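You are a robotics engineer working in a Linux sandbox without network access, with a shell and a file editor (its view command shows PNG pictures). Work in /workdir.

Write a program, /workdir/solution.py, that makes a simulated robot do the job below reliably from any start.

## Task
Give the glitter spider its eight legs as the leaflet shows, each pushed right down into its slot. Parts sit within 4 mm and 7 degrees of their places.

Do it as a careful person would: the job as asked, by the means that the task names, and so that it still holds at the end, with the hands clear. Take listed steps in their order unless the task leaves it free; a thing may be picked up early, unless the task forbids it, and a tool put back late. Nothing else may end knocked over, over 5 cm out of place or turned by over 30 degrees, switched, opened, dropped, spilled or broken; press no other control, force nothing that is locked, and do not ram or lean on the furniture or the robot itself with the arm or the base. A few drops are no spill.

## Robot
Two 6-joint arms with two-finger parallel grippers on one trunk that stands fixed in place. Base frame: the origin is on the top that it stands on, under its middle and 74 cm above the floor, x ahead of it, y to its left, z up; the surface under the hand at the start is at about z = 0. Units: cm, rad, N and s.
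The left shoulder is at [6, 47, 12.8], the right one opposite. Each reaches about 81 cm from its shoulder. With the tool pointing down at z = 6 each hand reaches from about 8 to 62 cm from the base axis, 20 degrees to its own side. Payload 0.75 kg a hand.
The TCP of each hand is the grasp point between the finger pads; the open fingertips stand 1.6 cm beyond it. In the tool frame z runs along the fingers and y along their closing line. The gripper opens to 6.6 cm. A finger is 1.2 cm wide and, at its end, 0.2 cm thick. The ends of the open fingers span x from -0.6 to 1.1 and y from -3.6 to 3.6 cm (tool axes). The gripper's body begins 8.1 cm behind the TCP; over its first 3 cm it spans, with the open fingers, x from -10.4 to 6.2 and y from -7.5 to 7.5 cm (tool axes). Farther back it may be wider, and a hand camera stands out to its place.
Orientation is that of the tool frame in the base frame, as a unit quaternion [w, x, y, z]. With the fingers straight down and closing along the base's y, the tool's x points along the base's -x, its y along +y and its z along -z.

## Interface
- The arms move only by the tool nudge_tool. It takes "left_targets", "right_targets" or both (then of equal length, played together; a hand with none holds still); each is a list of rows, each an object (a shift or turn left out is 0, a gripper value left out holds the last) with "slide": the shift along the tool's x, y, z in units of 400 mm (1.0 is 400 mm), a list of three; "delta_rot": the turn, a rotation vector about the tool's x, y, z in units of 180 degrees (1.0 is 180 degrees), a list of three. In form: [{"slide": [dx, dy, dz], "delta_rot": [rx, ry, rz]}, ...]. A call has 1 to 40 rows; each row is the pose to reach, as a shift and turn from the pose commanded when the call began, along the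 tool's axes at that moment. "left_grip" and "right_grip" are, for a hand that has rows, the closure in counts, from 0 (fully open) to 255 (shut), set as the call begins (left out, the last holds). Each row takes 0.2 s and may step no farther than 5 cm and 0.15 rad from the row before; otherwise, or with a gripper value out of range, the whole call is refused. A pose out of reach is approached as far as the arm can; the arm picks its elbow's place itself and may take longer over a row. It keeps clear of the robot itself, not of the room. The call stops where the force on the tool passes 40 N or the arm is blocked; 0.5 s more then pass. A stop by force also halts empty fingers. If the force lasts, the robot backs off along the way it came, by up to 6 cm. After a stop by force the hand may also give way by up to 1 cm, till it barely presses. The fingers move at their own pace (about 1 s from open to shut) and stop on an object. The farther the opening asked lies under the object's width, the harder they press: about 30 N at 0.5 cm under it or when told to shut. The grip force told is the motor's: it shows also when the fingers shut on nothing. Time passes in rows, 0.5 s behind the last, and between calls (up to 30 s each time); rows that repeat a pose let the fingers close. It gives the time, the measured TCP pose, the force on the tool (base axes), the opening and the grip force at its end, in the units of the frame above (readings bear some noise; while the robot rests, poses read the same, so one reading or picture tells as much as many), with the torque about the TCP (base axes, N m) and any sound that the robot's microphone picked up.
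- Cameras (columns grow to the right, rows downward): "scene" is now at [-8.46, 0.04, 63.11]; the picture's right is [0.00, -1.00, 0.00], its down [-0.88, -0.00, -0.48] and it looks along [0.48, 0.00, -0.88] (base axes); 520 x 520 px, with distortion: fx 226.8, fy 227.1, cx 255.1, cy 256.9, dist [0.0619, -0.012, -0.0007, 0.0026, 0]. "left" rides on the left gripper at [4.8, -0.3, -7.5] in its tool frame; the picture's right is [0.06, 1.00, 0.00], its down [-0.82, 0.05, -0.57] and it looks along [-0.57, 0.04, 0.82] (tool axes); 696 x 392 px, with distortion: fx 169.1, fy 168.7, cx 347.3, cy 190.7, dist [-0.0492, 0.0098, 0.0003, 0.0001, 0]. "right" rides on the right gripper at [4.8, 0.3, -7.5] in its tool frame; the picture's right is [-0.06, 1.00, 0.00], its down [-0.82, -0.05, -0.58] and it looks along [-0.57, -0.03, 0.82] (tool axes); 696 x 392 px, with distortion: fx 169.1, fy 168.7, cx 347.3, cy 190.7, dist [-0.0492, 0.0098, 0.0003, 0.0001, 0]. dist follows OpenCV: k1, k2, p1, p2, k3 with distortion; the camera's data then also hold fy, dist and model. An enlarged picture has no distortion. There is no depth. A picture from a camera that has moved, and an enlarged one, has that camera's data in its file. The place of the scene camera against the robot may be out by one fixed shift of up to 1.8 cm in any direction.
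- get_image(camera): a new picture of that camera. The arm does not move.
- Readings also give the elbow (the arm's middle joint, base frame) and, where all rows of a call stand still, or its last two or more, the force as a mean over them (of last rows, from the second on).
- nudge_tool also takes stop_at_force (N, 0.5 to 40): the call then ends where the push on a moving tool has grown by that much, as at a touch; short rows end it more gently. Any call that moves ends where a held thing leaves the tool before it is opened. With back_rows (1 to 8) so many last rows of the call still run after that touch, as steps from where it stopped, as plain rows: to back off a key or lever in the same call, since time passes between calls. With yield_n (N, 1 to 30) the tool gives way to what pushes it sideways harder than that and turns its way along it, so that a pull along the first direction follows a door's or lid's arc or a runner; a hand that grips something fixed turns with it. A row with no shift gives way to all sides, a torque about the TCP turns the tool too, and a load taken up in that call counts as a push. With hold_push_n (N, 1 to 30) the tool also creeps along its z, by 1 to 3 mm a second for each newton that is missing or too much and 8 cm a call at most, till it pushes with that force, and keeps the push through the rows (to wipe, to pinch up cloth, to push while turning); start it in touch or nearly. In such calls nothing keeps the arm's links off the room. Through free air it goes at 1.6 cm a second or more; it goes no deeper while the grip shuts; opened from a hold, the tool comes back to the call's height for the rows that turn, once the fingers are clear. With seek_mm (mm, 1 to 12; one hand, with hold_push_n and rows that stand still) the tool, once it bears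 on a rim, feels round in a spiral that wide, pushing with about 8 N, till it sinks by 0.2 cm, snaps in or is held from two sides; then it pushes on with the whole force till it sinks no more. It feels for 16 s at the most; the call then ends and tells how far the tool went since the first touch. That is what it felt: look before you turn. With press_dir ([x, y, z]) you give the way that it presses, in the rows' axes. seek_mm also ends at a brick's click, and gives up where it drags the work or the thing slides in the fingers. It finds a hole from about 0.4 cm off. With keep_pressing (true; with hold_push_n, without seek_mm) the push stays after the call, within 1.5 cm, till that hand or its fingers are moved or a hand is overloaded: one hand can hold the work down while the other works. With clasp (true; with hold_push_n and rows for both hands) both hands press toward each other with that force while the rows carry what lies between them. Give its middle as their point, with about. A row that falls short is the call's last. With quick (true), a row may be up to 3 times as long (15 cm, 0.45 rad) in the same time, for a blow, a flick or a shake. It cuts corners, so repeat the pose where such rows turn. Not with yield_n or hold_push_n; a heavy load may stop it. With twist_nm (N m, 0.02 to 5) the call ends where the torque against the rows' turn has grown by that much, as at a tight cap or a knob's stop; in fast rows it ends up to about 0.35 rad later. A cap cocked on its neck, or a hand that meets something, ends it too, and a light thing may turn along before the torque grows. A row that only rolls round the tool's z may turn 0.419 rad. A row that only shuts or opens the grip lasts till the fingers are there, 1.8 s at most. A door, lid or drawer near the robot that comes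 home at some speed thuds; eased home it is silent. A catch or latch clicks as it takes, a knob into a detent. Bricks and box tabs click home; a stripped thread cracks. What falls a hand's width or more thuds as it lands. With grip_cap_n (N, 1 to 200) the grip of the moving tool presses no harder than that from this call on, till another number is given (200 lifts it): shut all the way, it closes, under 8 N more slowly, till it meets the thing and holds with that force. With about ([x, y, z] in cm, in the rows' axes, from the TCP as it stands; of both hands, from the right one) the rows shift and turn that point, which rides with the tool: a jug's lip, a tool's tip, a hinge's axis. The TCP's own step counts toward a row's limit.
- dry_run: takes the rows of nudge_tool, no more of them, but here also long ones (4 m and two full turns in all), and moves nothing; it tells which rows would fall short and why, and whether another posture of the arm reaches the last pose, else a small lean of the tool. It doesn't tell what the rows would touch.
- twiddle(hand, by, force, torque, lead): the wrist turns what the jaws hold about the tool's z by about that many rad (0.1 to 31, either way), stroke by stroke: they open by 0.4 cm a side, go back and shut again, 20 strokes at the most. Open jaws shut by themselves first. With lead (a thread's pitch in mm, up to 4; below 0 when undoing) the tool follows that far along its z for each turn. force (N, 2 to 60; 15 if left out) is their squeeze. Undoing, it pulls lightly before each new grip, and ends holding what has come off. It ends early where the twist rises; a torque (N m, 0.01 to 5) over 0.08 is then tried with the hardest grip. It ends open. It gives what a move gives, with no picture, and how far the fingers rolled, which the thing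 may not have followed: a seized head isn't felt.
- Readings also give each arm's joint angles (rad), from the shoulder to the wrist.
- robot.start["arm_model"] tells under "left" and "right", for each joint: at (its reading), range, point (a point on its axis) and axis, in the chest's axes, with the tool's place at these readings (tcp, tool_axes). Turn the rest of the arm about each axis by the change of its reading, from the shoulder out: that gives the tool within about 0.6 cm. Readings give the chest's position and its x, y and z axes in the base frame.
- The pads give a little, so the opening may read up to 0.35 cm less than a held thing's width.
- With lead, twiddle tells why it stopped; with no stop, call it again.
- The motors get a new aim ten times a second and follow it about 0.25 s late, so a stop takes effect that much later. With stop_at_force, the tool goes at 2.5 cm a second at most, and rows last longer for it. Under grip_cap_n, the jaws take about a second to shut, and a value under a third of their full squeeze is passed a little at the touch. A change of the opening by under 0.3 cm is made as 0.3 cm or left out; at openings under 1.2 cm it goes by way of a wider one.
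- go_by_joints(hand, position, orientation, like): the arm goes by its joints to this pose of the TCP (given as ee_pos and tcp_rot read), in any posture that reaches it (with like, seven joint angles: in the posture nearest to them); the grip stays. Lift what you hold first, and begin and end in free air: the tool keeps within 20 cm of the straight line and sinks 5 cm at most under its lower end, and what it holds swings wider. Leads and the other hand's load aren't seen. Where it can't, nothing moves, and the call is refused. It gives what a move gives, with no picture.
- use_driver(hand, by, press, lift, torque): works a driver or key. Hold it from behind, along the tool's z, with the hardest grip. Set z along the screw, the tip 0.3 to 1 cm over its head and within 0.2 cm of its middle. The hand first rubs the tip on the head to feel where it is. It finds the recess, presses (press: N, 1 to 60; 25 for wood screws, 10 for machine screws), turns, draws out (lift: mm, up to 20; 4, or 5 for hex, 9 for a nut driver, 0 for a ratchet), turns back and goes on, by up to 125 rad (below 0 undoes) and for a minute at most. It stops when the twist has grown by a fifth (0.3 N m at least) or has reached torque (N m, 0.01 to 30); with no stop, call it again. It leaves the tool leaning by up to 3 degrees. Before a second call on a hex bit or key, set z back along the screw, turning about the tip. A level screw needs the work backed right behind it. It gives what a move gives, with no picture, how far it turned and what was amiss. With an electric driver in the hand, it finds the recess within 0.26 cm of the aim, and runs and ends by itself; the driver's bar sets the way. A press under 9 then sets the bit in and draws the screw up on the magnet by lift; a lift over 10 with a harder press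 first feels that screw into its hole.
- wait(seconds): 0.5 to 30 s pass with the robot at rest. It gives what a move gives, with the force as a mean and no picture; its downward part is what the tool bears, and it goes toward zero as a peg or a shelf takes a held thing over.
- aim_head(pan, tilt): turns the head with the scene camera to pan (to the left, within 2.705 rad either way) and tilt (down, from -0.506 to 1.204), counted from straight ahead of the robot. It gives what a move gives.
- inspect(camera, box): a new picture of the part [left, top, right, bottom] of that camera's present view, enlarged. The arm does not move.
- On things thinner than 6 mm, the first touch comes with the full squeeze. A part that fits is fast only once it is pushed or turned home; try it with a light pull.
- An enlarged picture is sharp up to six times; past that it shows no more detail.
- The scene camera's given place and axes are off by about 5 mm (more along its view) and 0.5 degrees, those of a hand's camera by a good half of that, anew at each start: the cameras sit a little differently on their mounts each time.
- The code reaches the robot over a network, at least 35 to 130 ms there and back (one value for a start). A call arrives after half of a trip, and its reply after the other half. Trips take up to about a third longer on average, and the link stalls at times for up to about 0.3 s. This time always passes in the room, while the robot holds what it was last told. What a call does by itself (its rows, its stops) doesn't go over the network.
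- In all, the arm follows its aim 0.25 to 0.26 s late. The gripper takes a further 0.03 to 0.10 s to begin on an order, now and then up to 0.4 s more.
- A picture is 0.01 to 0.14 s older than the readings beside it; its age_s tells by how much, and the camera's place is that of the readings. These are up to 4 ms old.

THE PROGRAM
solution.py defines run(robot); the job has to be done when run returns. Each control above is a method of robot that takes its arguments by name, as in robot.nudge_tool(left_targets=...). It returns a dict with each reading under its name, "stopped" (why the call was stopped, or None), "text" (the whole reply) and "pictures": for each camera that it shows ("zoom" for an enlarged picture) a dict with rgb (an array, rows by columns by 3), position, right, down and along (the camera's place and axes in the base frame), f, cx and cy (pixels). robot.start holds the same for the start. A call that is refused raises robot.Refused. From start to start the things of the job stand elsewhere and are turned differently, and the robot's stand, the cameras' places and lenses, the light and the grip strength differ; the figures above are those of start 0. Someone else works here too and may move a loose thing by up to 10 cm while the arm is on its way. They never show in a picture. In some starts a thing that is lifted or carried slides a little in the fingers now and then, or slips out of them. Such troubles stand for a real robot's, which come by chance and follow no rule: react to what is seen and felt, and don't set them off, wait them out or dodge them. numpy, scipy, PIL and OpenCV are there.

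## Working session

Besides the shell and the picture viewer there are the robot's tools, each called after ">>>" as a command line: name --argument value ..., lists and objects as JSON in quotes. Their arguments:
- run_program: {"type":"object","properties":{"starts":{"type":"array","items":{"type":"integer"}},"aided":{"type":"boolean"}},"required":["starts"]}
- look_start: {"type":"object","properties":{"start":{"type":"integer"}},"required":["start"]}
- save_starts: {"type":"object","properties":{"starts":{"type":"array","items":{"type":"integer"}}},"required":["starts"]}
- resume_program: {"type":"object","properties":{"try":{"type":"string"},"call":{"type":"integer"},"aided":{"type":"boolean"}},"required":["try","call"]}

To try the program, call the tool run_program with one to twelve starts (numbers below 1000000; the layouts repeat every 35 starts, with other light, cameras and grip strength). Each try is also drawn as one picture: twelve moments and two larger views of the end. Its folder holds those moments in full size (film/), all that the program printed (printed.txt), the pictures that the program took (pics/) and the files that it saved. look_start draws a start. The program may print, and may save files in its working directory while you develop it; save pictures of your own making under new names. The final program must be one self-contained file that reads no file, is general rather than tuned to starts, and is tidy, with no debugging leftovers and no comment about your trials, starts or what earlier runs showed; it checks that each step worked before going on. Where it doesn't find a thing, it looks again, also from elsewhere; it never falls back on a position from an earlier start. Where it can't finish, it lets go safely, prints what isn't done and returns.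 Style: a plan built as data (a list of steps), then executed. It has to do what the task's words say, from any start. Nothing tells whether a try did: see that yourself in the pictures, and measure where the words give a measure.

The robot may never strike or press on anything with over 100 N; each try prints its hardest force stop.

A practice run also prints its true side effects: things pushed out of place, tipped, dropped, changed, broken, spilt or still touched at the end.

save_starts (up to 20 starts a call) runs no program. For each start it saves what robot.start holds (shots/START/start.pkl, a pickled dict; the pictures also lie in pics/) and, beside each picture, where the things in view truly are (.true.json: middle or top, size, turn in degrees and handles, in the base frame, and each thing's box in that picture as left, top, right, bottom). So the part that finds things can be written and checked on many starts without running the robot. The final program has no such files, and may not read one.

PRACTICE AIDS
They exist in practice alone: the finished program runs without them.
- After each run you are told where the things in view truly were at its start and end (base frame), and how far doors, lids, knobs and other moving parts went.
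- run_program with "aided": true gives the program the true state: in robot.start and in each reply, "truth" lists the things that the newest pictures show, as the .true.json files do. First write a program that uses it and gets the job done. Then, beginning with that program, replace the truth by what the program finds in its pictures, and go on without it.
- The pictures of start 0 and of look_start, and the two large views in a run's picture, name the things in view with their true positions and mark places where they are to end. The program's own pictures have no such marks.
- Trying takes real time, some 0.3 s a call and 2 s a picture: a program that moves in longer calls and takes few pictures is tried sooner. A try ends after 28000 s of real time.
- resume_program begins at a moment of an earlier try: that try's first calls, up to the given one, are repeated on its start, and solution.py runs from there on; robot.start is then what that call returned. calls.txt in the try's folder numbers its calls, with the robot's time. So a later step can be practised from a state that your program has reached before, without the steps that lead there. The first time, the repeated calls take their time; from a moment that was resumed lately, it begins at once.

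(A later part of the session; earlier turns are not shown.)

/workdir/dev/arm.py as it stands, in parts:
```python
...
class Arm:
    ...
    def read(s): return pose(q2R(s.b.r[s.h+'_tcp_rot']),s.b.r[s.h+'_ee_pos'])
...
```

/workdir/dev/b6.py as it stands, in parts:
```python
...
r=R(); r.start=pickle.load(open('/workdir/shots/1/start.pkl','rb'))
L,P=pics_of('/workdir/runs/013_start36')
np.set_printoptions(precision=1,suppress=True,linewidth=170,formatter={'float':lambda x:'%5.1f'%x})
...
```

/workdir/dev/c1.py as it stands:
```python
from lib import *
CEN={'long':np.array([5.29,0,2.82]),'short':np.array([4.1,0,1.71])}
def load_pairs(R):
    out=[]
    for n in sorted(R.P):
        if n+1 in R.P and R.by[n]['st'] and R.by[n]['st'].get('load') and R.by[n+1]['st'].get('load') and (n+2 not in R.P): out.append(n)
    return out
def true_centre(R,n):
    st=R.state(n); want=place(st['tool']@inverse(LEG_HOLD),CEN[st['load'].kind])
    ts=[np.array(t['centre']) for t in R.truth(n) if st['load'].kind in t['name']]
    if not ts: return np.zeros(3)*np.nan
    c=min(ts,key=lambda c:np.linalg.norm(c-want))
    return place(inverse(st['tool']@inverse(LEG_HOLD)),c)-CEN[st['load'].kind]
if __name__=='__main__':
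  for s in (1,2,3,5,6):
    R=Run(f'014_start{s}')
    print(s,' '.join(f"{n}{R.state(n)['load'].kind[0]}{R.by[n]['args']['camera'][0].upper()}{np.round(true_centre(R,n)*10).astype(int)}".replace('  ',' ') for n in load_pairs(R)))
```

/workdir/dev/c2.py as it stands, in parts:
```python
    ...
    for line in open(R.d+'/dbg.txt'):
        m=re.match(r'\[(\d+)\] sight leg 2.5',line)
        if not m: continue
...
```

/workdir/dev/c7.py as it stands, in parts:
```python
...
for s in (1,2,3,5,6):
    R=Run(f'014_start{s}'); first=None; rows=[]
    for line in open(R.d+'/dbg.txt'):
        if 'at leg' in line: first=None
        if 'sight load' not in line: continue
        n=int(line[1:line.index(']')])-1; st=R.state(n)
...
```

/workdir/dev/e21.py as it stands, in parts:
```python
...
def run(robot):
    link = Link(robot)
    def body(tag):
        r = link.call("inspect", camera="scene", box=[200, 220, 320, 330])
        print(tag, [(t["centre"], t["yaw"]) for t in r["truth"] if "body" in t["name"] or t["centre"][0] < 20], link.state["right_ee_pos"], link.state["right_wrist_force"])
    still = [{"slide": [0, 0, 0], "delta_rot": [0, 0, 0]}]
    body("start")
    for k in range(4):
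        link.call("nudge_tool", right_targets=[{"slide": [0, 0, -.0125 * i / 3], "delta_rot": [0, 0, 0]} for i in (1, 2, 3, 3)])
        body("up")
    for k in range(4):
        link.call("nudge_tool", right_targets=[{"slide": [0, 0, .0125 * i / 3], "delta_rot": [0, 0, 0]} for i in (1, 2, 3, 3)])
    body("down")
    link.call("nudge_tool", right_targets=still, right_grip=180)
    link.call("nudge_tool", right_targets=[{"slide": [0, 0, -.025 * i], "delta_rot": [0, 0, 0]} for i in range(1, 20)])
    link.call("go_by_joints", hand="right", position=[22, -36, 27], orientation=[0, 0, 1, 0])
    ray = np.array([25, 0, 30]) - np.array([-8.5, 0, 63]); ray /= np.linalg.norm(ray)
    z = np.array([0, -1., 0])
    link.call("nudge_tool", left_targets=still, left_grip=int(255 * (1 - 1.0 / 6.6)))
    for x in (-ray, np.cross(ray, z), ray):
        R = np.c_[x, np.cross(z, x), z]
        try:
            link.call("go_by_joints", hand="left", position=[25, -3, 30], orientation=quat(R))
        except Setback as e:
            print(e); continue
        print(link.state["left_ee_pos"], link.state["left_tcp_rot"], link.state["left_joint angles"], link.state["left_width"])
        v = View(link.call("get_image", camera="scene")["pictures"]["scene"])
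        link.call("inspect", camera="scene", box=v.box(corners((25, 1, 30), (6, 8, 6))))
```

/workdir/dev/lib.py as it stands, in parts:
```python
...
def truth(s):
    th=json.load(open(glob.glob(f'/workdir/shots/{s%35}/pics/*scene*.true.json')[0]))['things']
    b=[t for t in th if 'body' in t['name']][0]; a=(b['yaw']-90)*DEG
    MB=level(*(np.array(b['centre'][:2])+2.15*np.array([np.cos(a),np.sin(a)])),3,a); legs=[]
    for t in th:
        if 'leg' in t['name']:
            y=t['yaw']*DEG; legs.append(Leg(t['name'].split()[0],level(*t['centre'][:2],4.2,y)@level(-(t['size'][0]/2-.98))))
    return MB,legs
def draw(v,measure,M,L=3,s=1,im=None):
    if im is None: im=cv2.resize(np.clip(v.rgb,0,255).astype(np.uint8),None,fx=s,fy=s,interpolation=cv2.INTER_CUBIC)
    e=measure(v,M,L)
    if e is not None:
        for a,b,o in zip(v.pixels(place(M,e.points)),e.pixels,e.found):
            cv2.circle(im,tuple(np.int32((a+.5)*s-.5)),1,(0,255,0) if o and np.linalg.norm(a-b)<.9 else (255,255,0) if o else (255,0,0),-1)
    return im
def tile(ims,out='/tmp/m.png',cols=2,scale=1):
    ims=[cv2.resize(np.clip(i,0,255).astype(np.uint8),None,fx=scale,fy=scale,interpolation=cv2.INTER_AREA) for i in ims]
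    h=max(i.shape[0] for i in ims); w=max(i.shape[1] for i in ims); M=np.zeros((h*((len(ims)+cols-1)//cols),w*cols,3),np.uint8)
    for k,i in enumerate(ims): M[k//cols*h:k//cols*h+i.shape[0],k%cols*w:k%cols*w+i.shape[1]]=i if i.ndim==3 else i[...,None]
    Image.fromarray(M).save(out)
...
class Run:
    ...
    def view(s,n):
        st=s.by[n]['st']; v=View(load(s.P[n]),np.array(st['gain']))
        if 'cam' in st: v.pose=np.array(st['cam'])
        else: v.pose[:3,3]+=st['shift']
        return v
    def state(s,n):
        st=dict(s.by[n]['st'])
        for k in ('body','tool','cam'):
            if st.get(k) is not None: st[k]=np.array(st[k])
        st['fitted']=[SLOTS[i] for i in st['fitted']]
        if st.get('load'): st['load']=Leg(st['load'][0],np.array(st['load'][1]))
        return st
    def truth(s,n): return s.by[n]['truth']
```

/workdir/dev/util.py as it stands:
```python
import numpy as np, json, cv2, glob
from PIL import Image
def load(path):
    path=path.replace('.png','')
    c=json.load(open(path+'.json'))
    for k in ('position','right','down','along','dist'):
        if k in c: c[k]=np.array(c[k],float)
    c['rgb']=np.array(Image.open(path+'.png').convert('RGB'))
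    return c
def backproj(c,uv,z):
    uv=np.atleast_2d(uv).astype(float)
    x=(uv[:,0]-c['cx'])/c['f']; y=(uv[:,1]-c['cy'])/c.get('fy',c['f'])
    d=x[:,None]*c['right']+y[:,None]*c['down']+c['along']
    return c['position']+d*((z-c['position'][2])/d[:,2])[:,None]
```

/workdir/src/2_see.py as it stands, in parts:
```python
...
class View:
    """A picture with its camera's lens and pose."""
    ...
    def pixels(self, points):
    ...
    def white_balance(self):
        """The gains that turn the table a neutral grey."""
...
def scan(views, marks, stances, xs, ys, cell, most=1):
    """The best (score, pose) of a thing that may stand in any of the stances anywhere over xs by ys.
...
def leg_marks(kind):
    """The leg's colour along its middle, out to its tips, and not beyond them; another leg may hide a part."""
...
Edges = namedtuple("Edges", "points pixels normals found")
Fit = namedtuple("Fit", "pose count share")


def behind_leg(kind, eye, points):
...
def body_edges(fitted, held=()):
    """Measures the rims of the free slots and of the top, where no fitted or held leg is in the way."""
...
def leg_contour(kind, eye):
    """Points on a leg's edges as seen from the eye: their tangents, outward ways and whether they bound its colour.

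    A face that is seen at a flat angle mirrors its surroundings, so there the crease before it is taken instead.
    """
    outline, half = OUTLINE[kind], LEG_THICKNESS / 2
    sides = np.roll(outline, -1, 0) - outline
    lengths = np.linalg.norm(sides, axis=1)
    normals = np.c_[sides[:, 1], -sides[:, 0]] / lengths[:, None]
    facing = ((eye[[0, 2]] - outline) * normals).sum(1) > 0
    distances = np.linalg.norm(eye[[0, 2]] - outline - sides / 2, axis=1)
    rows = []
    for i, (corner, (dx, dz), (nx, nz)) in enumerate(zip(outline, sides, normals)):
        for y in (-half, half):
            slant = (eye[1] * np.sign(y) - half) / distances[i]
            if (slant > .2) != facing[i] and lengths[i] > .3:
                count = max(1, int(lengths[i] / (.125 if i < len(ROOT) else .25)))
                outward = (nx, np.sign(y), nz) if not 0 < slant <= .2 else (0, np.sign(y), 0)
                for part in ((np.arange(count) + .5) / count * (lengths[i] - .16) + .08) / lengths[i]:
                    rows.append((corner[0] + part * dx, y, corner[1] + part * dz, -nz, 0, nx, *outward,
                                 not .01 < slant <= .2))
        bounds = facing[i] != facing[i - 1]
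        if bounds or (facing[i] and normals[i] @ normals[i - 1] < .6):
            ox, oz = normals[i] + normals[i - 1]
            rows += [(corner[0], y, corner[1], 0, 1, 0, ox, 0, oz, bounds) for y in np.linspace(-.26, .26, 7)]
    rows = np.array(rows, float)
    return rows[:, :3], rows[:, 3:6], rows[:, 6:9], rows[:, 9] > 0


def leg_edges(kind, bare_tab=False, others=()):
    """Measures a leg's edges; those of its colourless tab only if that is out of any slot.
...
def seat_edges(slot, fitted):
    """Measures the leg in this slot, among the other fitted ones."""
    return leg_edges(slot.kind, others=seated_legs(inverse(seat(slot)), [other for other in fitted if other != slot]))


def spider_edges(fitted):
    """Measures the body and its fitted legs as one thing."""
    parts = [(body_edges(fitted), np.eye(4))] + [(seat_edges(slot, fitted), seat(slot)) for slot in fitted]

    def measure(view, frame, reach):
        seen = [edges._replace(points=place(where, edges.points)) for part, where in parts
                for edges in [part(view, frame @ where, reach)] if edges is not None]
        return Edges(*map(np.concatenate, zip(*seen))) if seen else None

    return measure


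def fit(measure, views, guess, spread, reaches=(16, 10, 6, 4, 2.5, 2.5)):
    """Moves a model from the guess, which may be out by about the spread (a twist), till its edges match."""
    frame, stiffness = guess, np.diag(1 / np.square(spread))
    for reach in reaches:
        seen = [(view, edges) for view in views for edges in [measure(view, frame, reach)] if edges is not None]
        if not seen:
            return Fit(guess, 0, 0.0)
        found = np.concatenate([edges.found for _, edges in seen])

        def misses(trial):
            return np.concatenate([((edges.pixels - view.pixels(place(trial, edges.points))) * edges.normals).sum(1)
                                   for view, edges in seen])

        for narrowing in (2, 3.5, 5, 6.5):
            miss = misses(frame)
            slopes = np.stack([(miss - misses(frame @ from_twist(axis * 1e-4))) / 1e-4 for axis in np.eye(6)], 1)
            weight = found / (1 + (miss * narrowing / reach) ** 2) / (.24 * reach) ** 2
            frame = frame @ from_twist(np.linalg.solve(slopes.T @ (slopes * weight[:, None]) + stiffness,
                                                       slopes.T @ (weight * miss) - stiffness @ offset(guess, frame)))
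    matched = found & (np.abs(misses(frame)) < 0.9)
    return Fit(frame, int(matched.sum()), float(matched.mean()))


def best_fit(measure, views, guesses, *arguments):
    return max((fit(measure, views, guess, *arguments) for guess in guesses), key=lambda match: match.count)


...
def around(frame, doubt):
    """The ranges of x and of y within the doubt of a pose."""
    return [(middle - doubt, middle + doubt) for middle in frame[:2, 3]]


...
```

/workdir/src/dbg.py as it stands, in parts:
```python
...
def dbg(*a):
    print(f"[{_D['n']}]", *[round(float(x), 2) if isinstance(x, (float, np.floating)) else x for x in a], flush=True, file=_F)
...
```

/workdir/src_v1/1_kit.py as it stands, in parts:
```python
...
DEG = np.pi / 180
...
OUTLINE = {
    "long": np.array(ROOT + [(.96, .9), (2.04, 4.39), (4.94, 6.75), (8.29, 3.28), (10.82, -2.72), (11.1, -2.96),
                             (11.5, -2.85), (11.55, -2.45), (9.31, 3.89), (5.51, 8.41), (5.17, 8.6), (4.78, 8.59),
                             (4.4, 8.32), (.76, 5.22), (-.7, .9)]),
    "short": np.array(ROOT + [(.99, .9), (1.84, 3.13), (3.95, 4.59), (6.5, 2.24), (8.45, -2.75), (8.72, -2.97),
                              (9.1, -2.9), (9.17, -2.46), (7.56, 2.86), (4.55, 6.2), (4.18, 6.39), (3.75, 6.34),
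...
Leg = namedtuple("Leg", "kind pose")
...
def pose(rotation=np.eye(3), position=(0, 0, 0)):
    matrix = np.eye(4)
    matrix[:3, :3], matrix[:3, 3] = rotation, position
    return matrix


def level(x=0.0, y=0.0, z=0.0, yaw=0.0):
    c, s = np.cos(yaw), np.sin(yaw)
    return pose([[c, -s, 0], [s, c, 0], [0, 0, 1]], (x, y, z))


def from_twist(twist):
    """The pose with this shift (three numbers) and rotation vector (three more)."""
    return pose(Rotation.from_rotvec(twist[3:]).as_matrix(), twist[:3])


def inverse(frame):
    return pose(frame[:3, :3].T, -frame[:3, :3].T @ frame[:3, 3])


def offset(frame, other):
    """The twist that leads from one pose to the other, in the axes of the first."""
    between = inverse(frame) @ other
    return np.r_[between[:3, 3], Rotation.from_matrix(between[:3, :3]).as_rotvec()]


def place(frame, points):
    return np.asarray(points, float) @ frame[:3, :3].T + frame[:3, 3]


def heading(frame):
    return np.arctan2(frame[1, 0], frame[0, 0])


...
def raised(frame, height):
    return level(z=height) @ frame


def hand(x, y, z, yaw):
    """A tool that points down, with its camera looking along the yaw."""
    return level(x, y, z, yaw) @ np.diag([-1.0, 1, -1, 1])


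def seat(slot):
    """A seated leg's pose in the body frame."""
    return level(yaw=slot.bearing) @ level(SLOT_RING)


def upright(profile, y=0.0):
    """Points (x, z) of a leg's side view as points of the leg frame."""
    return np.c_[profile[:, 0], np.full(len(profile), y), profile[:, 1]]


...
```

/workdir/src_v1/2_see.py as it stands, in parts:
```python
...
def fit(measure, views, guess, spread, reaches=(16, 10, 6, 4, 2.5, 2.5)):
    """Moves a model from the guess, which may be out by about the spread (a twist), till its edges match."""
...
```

```bash
cd /workdir/dev && cat > c8.py <<'E'
from lib import *
import re
OLD=hand(1.0,0,3.3,0)
for s in (1,2,3,5,6):
    R=Run(f'014_start{s}'); ns=[]; rows=[]
    for line in open(R.d+'/dbg.txt'):
        n=int(line[1:line.index(']')]) if line[0]=='[' else 0
        if 'sight leg 2.5' in line: ns=[]
        if 'sight leg' in line: ns.append(n)
        if 'sight load' in line and len(ns)==3:
            kind=R.state(n)['load'].kind; g=raised(R.state(ns[0])['tool'],-8.5)@inverse(OLD); g=level(g[0,3],g[1,3],4.2,heading(g)); row=[]
            for k,m in enumerate(ns):
                v=R.view(m)
                if k==0:
                    stances = [level(z=4.2, yaw=heading(g) + turn) for turn in np.arange(-12, 12.1, 1.5) * DEG]
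                    g=scan([v], leg_marks(kind), stances, *around(g, 2.5), .12)[0][1]
                f=fit(leg_edges(kind),[v],level(*g[:3,3],heading(g)),(.5,.5,.05,.003,.002,.05),(24,16,10,6,4,2.5)); o=offset(g,f.pose)*U; g=f.pose
                row+= [f.share,o[0],o[1],o[5]]
            load=inverse(R.state(ns[2]+1 if ns[2]+1 in R.P else n)['tool'])
            rows.append(row)
            if min(row[0::4])<.7 or max(np.abs(row[5::4]))>1.5: print(' ',s,ns[0],kind[0],np.round(row,2))
            ns=[]
    rows=np.array(rows); print(s,len(rows),'share',rows[:,0::4].mean(0),'rms',np.round(np.sqrt((rows**2).mean(0))[[1,2,3,5,6,7,9,10,11]],1))
E
time python3 c8.py
```

```text
  1 88 l [ 0.65 -2.85 -2.03 -0.97  0.64 -0.87 -0.81  0.23  0.79 -2.72 -0.27  1.15]
  1 195 s [ 0.64  1.76  1.04 -2.47  1.   -0.14  0.27  0.64  0.97 -0.88  0.13 -0.04]
  1 254 s [ 0.35 -7.7  -2.57  3.48  0.51  4.06  0.19 -2.93  0.78  2.66 -0.11  0.75]
  1 303 s [ 0.66  0.47  1.73 -2.31  0.63 -1.09  0.71  0.96  0.91  0.4   0.   -0.93]
  1 439 l [ 0.62 -2.25 -1.39 -1.47  0.58  0.22 -0.33  0.19  0.71 -0.84 -0.7   0.05]
1 7 share [0.65 0.75 0.87] rms [3.5 1.7 2.3 1.7 0.5 1.3 1.5 0.3 0.6]
  2 128 l [ 0.89 -0.82 -1.08 -0.59  1.   -1.15  1.23 -0.09  0.86 -2.39  0.26 -0.07]
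  2 180 s [ 0.61  0.52 -0.36  2.64  0.97  0.45 -0.52  0.21  0.99  0.09 -0.53 -0.13]
2 3 share [0.78 0.97 0.94] rms [1.4 1.3 2.1 0.7 0.9 0.2 1.4 0.4 0.1]
  3 74 l [ 0.81  2.81  1.21 -1.36  0.88 -4.67  1.95  0.98  0.9   0.32  0.45 -0.23]
  3 181 s [ 0.69  1.34 -2.65  4.16  0.97  0.01 -0.08  0.04  0.97 -0.15 -0.28  0.02]
  3 231 s [ 0.5  -7.6   3.88 -4.17  0.71  4.6   0.69  0.65  0.84  2.46  0.64  1.13]
  3 306 s [ 0.59  0.61 -2.64  3.99  0.96  0.38 -0.28 -0.14  0.92 -0.77 -0.4   0.14]
  3 356 s [ 0.65  0.15  1.92 -3.54  0.95  0.44  1.22 -0.21  1.   -0.07  0.56 -0.02]
3 8 share [0.73 0.91 0.94] rms [3.  2.6 3.4 2.3 1.  0.4 0.9 0.4 0.4]
  5 85 l [ 0.61 -3.96  1.72  2.23  0.56 -0.09  0.15 -0.33  0.69 -0.12  0.11 -0.29]
  5 189 s [ 0.66  1.59 -1.63  2.56  0.95 -0.33 -0.27  0.03  0.96 -0.07 -0.32 -0.21]
  5 270 s [ 0.66 -1.02  0.08 -1.61  0.94  2.16 -0.26 -0.44  0.92 -0.23 -0.34  0.02]
5 4 share [0.72 0.84 0.88] rms [2.5 1.9 2.4 1.2 0.3 0.4 0.2 0.3 0.2]
  6 175 s [ 0.66  0.19 -1.34  2.11  1.    0.31  0.52  0.12  0.99 -0.49  0.13  0.08]
  6 226 s [ 0.64  1.61  3.82 -5.17  0.92 -0.4   0.3  -0.17  1.   -0.09  0.31  0.03]
  6 314 s [ 0.61 -1.29 -1.54  3.96  0.81 -0.15  0.3  -0.08  0.82  0.18  0.41 -0.22]
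  6 364 s [ 0.66  0.71 -0.99 -0.53  0.94 -0.09  0.35  0.34  0.98 -0.11  0.22  0.34]
6 6 share [0.71 0.92 0.94] rms [1.4 2.  3.2 0.3 0.4 0.4 0.4 0.3 0.2]
real	0m7.655s
user	0m7.611s
sys	0m0.168s
```

```bash
cd /workdir/dev && cat > c9.py <<'E'
from lib import *
OLD=hand(1.0,0,3.3,0); ims=[]
for s,n,kind in ((1,254,'short'),(3,231,'short'),(6,226,'short'),(5,85,'long'),(1,88,'long'),(3,74,'long')):
    R=Run(f'014_start{s}'); g=raised(R.state(n)['tool'],-8.5)@inverse(OLD); g=level(g[0,3],g[1,3],4.2,heading(g)); v=R.view(n)
    stances = [level(z=4.2, yaw=heading(g) + turn) for turn in np.arange(-12, 12.1, 1.5) * DEG]
    g=scan([v], leg_marks(kind), stances, *around(g, 2.5), .12)[0][1]
    f=fit(leg_edges(kind),[v],g,(.5,.5,.05,.003,.002,.05),(24,16,10,6,4,2.5))
    im=draw(v,leg_edges(kind),f.pose,4,2); p=v.pixels(place(f.pose,upright(OUTLINE[kind])))*2; c=int(p[:,0].mean()); ims.append(im[:,max(0,c-130):c+130]); print(v.rgb.shape,v.focal)
tile(ims,'/tmp/m.png',6)
E
python3 c9.py
```

```text
(390, 696, 3) [477.9 477.9]
(390, 696, 3) [477.3 477.3]
(390, 696, 3) [477.6 477.6]
(390, 696, 3) [406.1 406.1]
(390, 696, 3) [409.1 409.1]
(390, 696, 3) [406.1 406.1]
```

View /tmp/m.png

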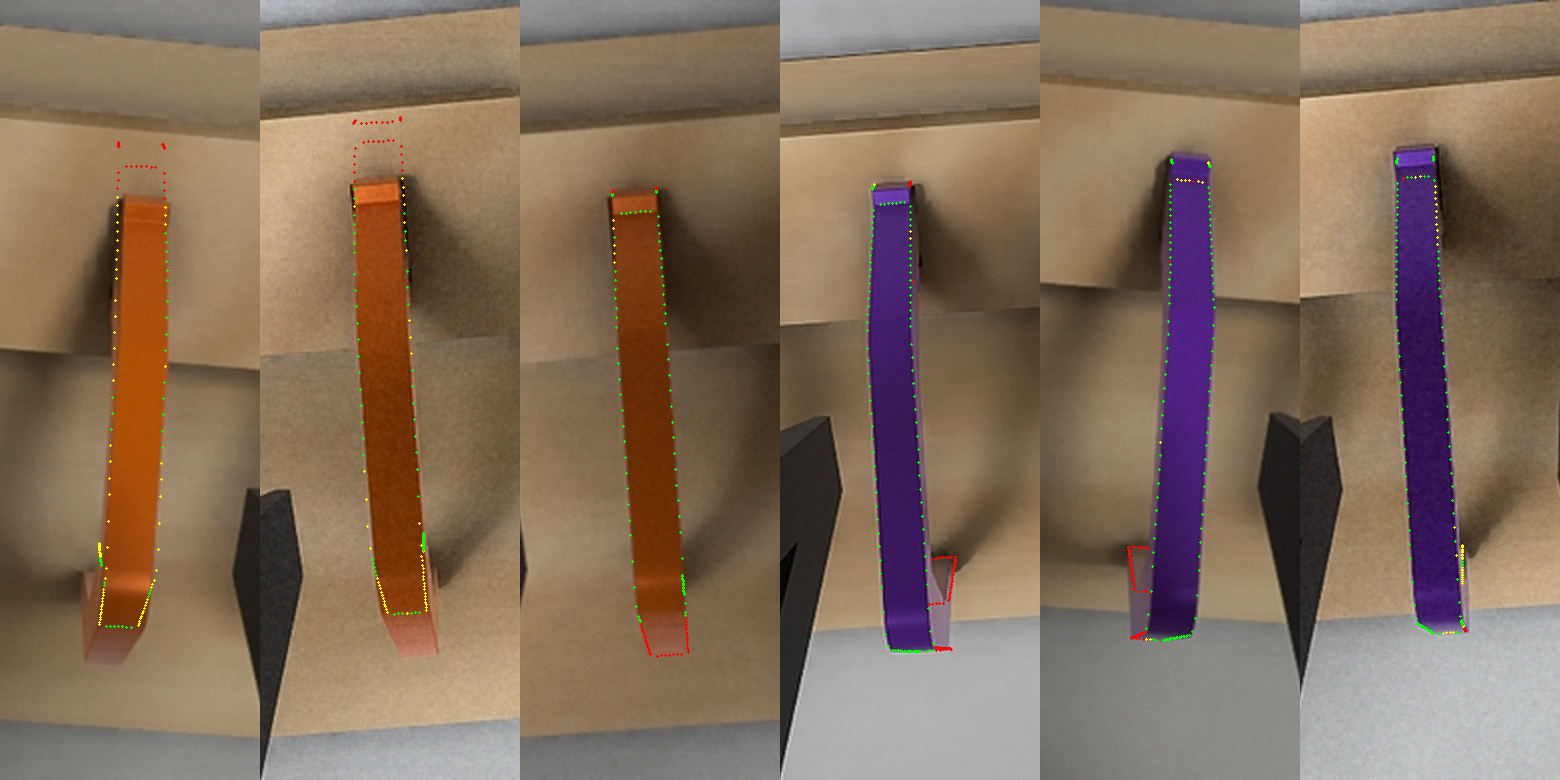

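```bash
cd /workdir && python3 - <<'E'
s=open('src/2_see.py').read()
s=s.replace('''    facing = ((eye[[0, 2]] - outline) * normals).sum(1) > 0
    distances = np.linalg.norm(eye[[0, 2]] - outline - sides / 2, axis=1)
''','''    distances = np.linalg.norm(eye - upright(outline + sides / 2), axis=1)
    facing = ((eye[[0, 2]] - outline) * normals).sum(1) > FLAT * distances
''').replace('(slant > .2) != facing[i]','(slant > FLAT) != facing[i]').replace('0 < slant <= .2 else','0 < slant <= FLAT else').replace('not .01 < slant <= .2))','not .01 < slant <= FLAT))')
s=s.replace('''Fit = namedtuple("Fit", "pose count share")
''','''Fit = namedtuple("Fit", "pose count share")
FLAT = 0.22  # the sine of the angle under which a leg's face loses its colour
''')
open('src/2_see.py','w').write(s)
s=open('dev/c8.py').read()
s=s.replace('''                if k==0:
''','''                gs=[level(*g[:3,3],heading(g))]
                if k==0:
''').replace("g=scan([v], leg_marks(kind), stances, *around(g, 2.5), .12)[0][1]","h=scan([v], leg_marks(kind), stances, *around(g, 2.5), .12)[0][1]; gs+=[h,h@level(.7)]")
s=s.replace("f=fit(leg_edges(kind),[v],level(*g[:3,3],heading(g)),","f=best_fit(leg_edges(kind),[v],gs,").replace("max(np.abs(row[5::4]))>1.5","max(np.abs(row[5::4]))>1.5")
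open('dev/c8.py','w').write(s)
E
cd dev; python3 c8.py
```

```text
  1 88 l [ 0.91 -0.77  8.63 -1.11  0.75 -1.69 -0.89  0.4   0.93 -2.02 -0.24  1.1 ]
  1 303 s [ 0.94  1.59 -5.05  0.12  0.64 -0.87  0.43 -0.    0.93 -0.02  0.08 -0.84]
  1 439 l [ 0.97 -1.7   7.6  -1.35  0.66  1.72 -0.06  0.02  0.85 -1.52 -0.82  0.09]
1 7 share [0.94 0.81 0.93] rms [2.1 5.9 0.8 1.  0.4 0.2 1.1 0.4 0.6]
2 3 share [0.91 0.96 0.99] rms [2.9 2.8 1.  0.5 0.8 0.2 0.5 0.3 0.2]
  3 74 l [ 0.86 -3.41 -5.48  1.3   0.97 -2.18  1.58 -0.15  0.96 -0.02  0.38 -0.2 ]
  3 231 s [ 0.92 -5.21 -6.67  1.14  0.67  0.31  0.91 -0.77  0.78 -2.03  0.94  0.25]
  3 463 l [ 0.94 -1.56 -0.72  1.05  0.88 -3.35  1.41 -0.06  0.98  1.5   0.59 -0.4 ]
3 8 share [0.93 0.92 0.95] rms [3.5 3.1 0.9 1.5 0.9 0.3 1.  0.5 0.2]
  5 85 l [  0.89   3.85 -12.32   0.9    0.66  -1.87   0.5   -0.32   0.78  -0.28   0.08  -0.48]
  5 137 l [ 0.86 10.88  4.71  0.08  0.96 -3.15 -0.46 -0.48  0.9  -0.35 -0.37  0.22]
5 4 share [0.91 0.87 0.89] rms [7.5 7.  0.6 1.8 0.4 0.3 0.3 0.3 0.3]
  6 126 l [ 0.94  0.68  6.35 -0.84  1.    1.39  0.31 -0.15  0.94 -1.64  0.17 -0.07]
  6 226 s [ 0.85 -3.69 -1.58  0.85  0.92  2.48  0.35 -0.16  1.   -0.46  0.27  0.12]
  6 314 s [ 0.97 -4.36  0.93 -0.52  1.   -2.82  0.31 -0.08  0.75  0.15  0.4  -0.24]
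6 6 share [0.91 0.98 0.93] rms [3.8 4.  0.9 1.7 0.3 0.1 0.8 0.3 0.2]
```

```bash
cd /workdir && python3 - <<'E'
s=open('src/2_see.py').read()
a=s.index('def spider_edges'); b=s.index('def fit(')
s=s[:a]+'''def joined(parts):
    """Measures several parts, each a measure and a pose, as one thing."""

    def measure(view, frame, reach):
        seen = [edges._replace(points=place(where, edges.points)) for part, where in parts
                for edges in [part(view, frame @ where, reach)] if edges is not None]
        return Edges(*map(np.concatenate, zip(*seen))) if seen else None

    return measure


def spider_edges(fitted):
    return joined([(body_edges(fitted), np.eye(4))] + [(seat_edges(slot, fitted), seat(slot)) for slot in fitted])


'''+s[b:]
open('src/2_see.py','w').write(s)
E
cd dev; cat > c7.py <<'E'
from lib import *
def trial(vs,tool,load,kind):
    tip=tool@level(z=1.4); m=joined([(leg_edges(kind,True),inverse(tip)@tool@load)]); sp=(.08,.1,.3,.02,.1,.02)
    a=fit(m,vs[:1],tip,sp,(10,6,4,2.5))
    gs=[tip@from_twist((0,0,z,0,p*DEG,0)) for p in range(-8,81,8) for z in (0,.6,1.2)]
    fs=[fit(m,vs[:1],g,(.15,.1,.3,.02,.1,.02),(10,6,4,2.5)) for g in gs]
    b=max(fs,key=lambda f:f.count); b2=max(fs,key=lambda f:f.share*(f.count>40)); b3=max(fs,key=lambda f:f.count*(2-1/max(f.share,.01)))
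    c=fit(m,vs,a.pose,sp,(10,6,4,2.5)); o=lambda f:(offset(tip,f.pose)*U)[[0,2,4]]
    return np.r_[a.share,a.count,o(a),c.share,o(c),b3.share,b3.count,o(b3)]
np.set_printoptions(precision=1)
for s in (1,2,3,5,6):
    R=Run(f'014_start{s}'); first=None; rows=[]
    for line in open(R.d+'/dbg.txt'):
        if 'at leg' in line: first=None
        if 'sight load' not in line: continue
        n=int(line[1:line.index(']')])-1; st=R.state(n); vs=[R.view(n),R.view(n+1)]
        if s==2 and n>200: continue
        if first is None:
            k=st['load'].kind; g=st['tool']@st['load'].pose
            f=best_fit(leg_edges(k),vs[:1],[g,g@level(-.4),g@level(.4)],(.3,.1,.2,.02,.002,.02),(10,6,4,2.5)); first=Leg(k,inverse(st['tool'])@f.pose)
        r=trial(vs,st['tool'],first.pose,first.kind); rows.append(r)
        if r[0]<.65 or np.abs(r[[2,3,4,6,7,8,11,12,13]]).max()>3: print(' ',s,n,first.kind[0],' '.join(f'{x:.2f}' if i in(0,5,9) else f'{x:.0f}' if i in (1,10) else f'{x:.1f}' for i,x in enumerate(r)))
    rows=np.array(rows); print(s,len(rows),'min',np.round(rows.min(0)[[0,5]]*100),'mean',rows.mean(0)[[2,3,4,6,7,8]],'sd',rows.std(0)[[2,3,4,6,7,8]])
R=Run('013_start36')
for n in (238,245):
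    v=View(load(R.P[n])); v=View(load(R.P[n]),View(load(R.d+f"/pics/000_{R.by[n]['args']['camera']}.png")).white_balance()); r=R.by[n-1]['r']; side=R.by[n]['args']['camera']; w,x,y,z=r[side+'_tcp_rot']
    tool=pose(Rotation.from_quat([x,y,z,w]).as_matrix(),r[side+'_ee_pos']); print(n,trial([v],tool,inverse(hand(1,0,3.3,0)),'short'))
E
time python3 c7.py
```

```text
  1 109 l 0.66 119 -0.2 3.3 -2.8 0.80 -0.1 2.7 -1.4 0.88 147 -1.9 -0.8 0.2
  1 450 l 0.79 100 3.1 -1.9 2.8 0.79 3.2 -0.2 0.5 0.79 137 3.1 -1.5 1.9
  1 456 l 0.68 128 1.9 -3.7 4.1 0.70 2.7 -0.5 1.6 0.83 149 3.0 -0.8 0.1
1 14 min [66. 64.] mean [ 0.3 -0.6  1.1  0.3 -0.4  0.7] sd [0.9 1.5 1.4 1.1 1.2 0.9]
2 6 min [75. 75.] mean [ 0.2 -0.6  1.3  0.1 -0.9  1.5] sd [0.1 0.4 0.6 0.1 1.  0.7]
  3 141 l 0.86 121 0.2 -0.8 3.4 0.89 0.6 -2.3 3.0 0.93 167 0.5 -2.7 4.0
  3 147 l 0.88 152 0.2 -0.8 3.1 0.88 0.2 -1.2 3.6 0.91 166 0.2 -1.0 3.2
  3 246 s 0.92 120 0.1 -1.3 4.6 0.84 0.1 -1.2 4.7 0.91 125 0.0 -0.5 4.8
  3 273 s 0.94 129 0.2 0.1 10.6 0.91 0.2 -0.1 11.0 0.97 153 0.2 0.0 10.8
  3 415 l 0.86 112 0.1 -0.2 1.5 0.78 0.2 -0.7 1.3 0.84 152 0.2 -2.8 4.0
  3 431 l 0.84 109 -0.2 1.4 5.6 0.79 -0.2 0.7 6.6 0.89 154 -0.6 1.8 6.8
3 15 min [84. 72.] mean [ 0.1 -0.3  2.5  0.  -0.6  2.7] sd [0.1 0.5 2.6 0.3 0.7 2.8]
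  5 287 s 0.84 87 0.3 -1.0 3.1 0.68 0.2 -0.6 1.2 0.84 87 0.3 -1.0 3.1
  5 318 s 0.75 82 0.4 1.0 10.1 0.68 0.3 1.1 10.4 0.91 107 -1.3 -1.6 12.5
5 9 min [75. 68.] mean [ 0.2 -0.5  2.4  0.1 -0.3  2. ] sd [0.1 0.7 2.8 0.2 0.8 3. ]
  6 137 l 0.73 85 0.3 -1.9 2.7 0.68 0.8 -4.0 5.1 0.83 104 2.1 0.9 2.3
  6 193 s 0.76 90 0.2 -0.2 2.0 0.67 0.0 -0.3 2.5 0.85 88 -14.0 -15.1 30.5
  6 278 s 0.60 65 0.5 0.4 8.5 0.60 0.9 -1.1 12.0 0.94 97 -5.2 -3.7 11.2
  6 423 s 0.73 79 0.2 -2.1 3.9 0.75 1.0 -0.9 1.4 0.86 98 0.9 -0.7 1.1
6 13 min [60. 60.] mean [ 0.2 -0.5  2.3  0.6 -0.9  2.5] sd [0.2 0.7 2.1 0.8 1.  2.9]
238 [ 0.3 21.   0.3 -1.5 -0.1  0.2  1.1 -4.4  8.5  0.8 49.   1.2 10.4 29.4]Traceback (most recent call last):
  File "/workdir/dev/c7.py", line 26, in <module>
    v=View(load(R.P[n])); v=View(load(R.P[n]),View(load(R.d+f"/pics/000_{R.by[n]['args']['camera']}.png")).white_balance()); r=R.by[n-1]['r']; side=R.by[n]['args']['camera']; w,x,y,z=r[side+'_tcp_rot']
                                                                                                                                                                                       ~^^^^^^^^^^^^^^^^^
KeyError: 'right_tcp_rot'

real	0m38.122s
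user	0m38.010s
sys	0m0.127s
```

```bash
cd /workdir/dev; python3 - <<'E'
from lib import *
for s,n in ((3,246),(3,273),(5,311),(5,318),(6,278),(6,272)):
    R=Run(f'014_start{s}')
    n=min(R.P,key=lambda m:abs(m-n))
    print(s,n,R.by[n]['r'].get('clock'),[t for t in R.truth(n) if 'leg' in t['name'] and t['centre'][2]>8.5])
E
python3 c1.py | tail -2; grep "sight load" ../runs/014_start6/dbg.txt | cut -c1-130 | sed -n 6,10p
```

```text
3 246 None [{'name': 'short spider leg', 'centre': [37.5, -31.1, 18.5], 'size': [10.2, 0.8, 9.3], 'yaw': -79.0, 'tilt': 4, 'foot_top_z': [13.5, 23.5]}]
3 273 None [{'name': 'short spider leg', 'centre': [17.0, -8.4, 11.3], 'size': [10.2, 0.8, 9.3], 'yaw': -125.0, 'tilt': 8, 'foot_top_z': [6.0, 16.7]}]
5 315 None [{'name': 'short spider leg', 'centre': [26.5, 3.8, 18.2], 'size': [10.2, 0.8, 9.3], 'yaw': 55.0, 'tilt': 0, 'foot_top_z': [13.5, 22.9]}]
5 318 None [{'name': 'short spider leg', 'centre': [26.7, 3.9, 10.8], 'size': [10.2, 0.8, 9.3], 'yaw': 53.0, 'tilt': 0, 'foot_top_z': [6.2, 15.5]}]
6 278 None [{'name': 'short spider leg', 'centre': [22.3, -3.9, 10.2], 'size': [10.2, 0.8, 9.3], 'yaw': -89.0, 'tilt': 2, 'foot_top_z': [5.3, 15.0]}]
6 275 None [{'name': 'short spider leg', 'centre': [22.2, -3.9, 18.9], 'size': [10.2, 0.8, 9.3], 'yaw': -89.0, 'tilt': 1, 'foot_top_z': [14.2, 23.7]}]
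5 96lR[-7 1 1] 102lR[2 0 0] 148lL[-8 3 2] 154lL[ 8 4 -2] 200sL[-7 3 2] 206sL[-7 4 0] 281sL[-8 3 1] 287sL[-8 0 -2] 318sL[-9 0 -5]
6 84lR[ 2 -2 -1] 90lR[-2 2 -2] 137lL[-1 -1 1] 143lL[-2 0 -1] 186sL[ 0 -1 2] 193sL[ 0 -2 0] 237sR[ 4 -2 1] 248sR[3 1 0] 278sR[ 7 1 -1] 326sL[ 3 -2 1] 332sL[ 4 -2 1] 379sR[ 3 -1 3] 423sR[-3 -4 1]
[194] sight load 0.68 100 0.55 [-0.6 -0.  -3.3 -0.1 -3.5 -0.2] [-1.2 -0.2 -2.1 -0.3 -1.4 -0.6]
[238] sight load 0.56 70 0.4 [ 4.6 -0.2  8.1 -0.6  5.7  0.1] [ 5.2 -0.1  9.3 -0.7  5.5 -0.1]
[249] sight load 0.82 100 0.62 [ 3.2 -0.1 12.9 -0.6 12.3  0.2] [ 3.9 -0.  14.  -0.7 12.  -0. ]
[279] sight load 0.87 151 0.89 [ 0.   0.1 -6.1  0.3 -1.1 -0.2] [ 2.6 -0.   8.  -0.4 10.9 -0.2]
[327] sight load 0.91 173 0.89 [ 1.7  0.7  2.1 -0.6  1.9 -0.5] [ 2.4 -0.4  2.8 -0.8  1.8 -0.3]
```

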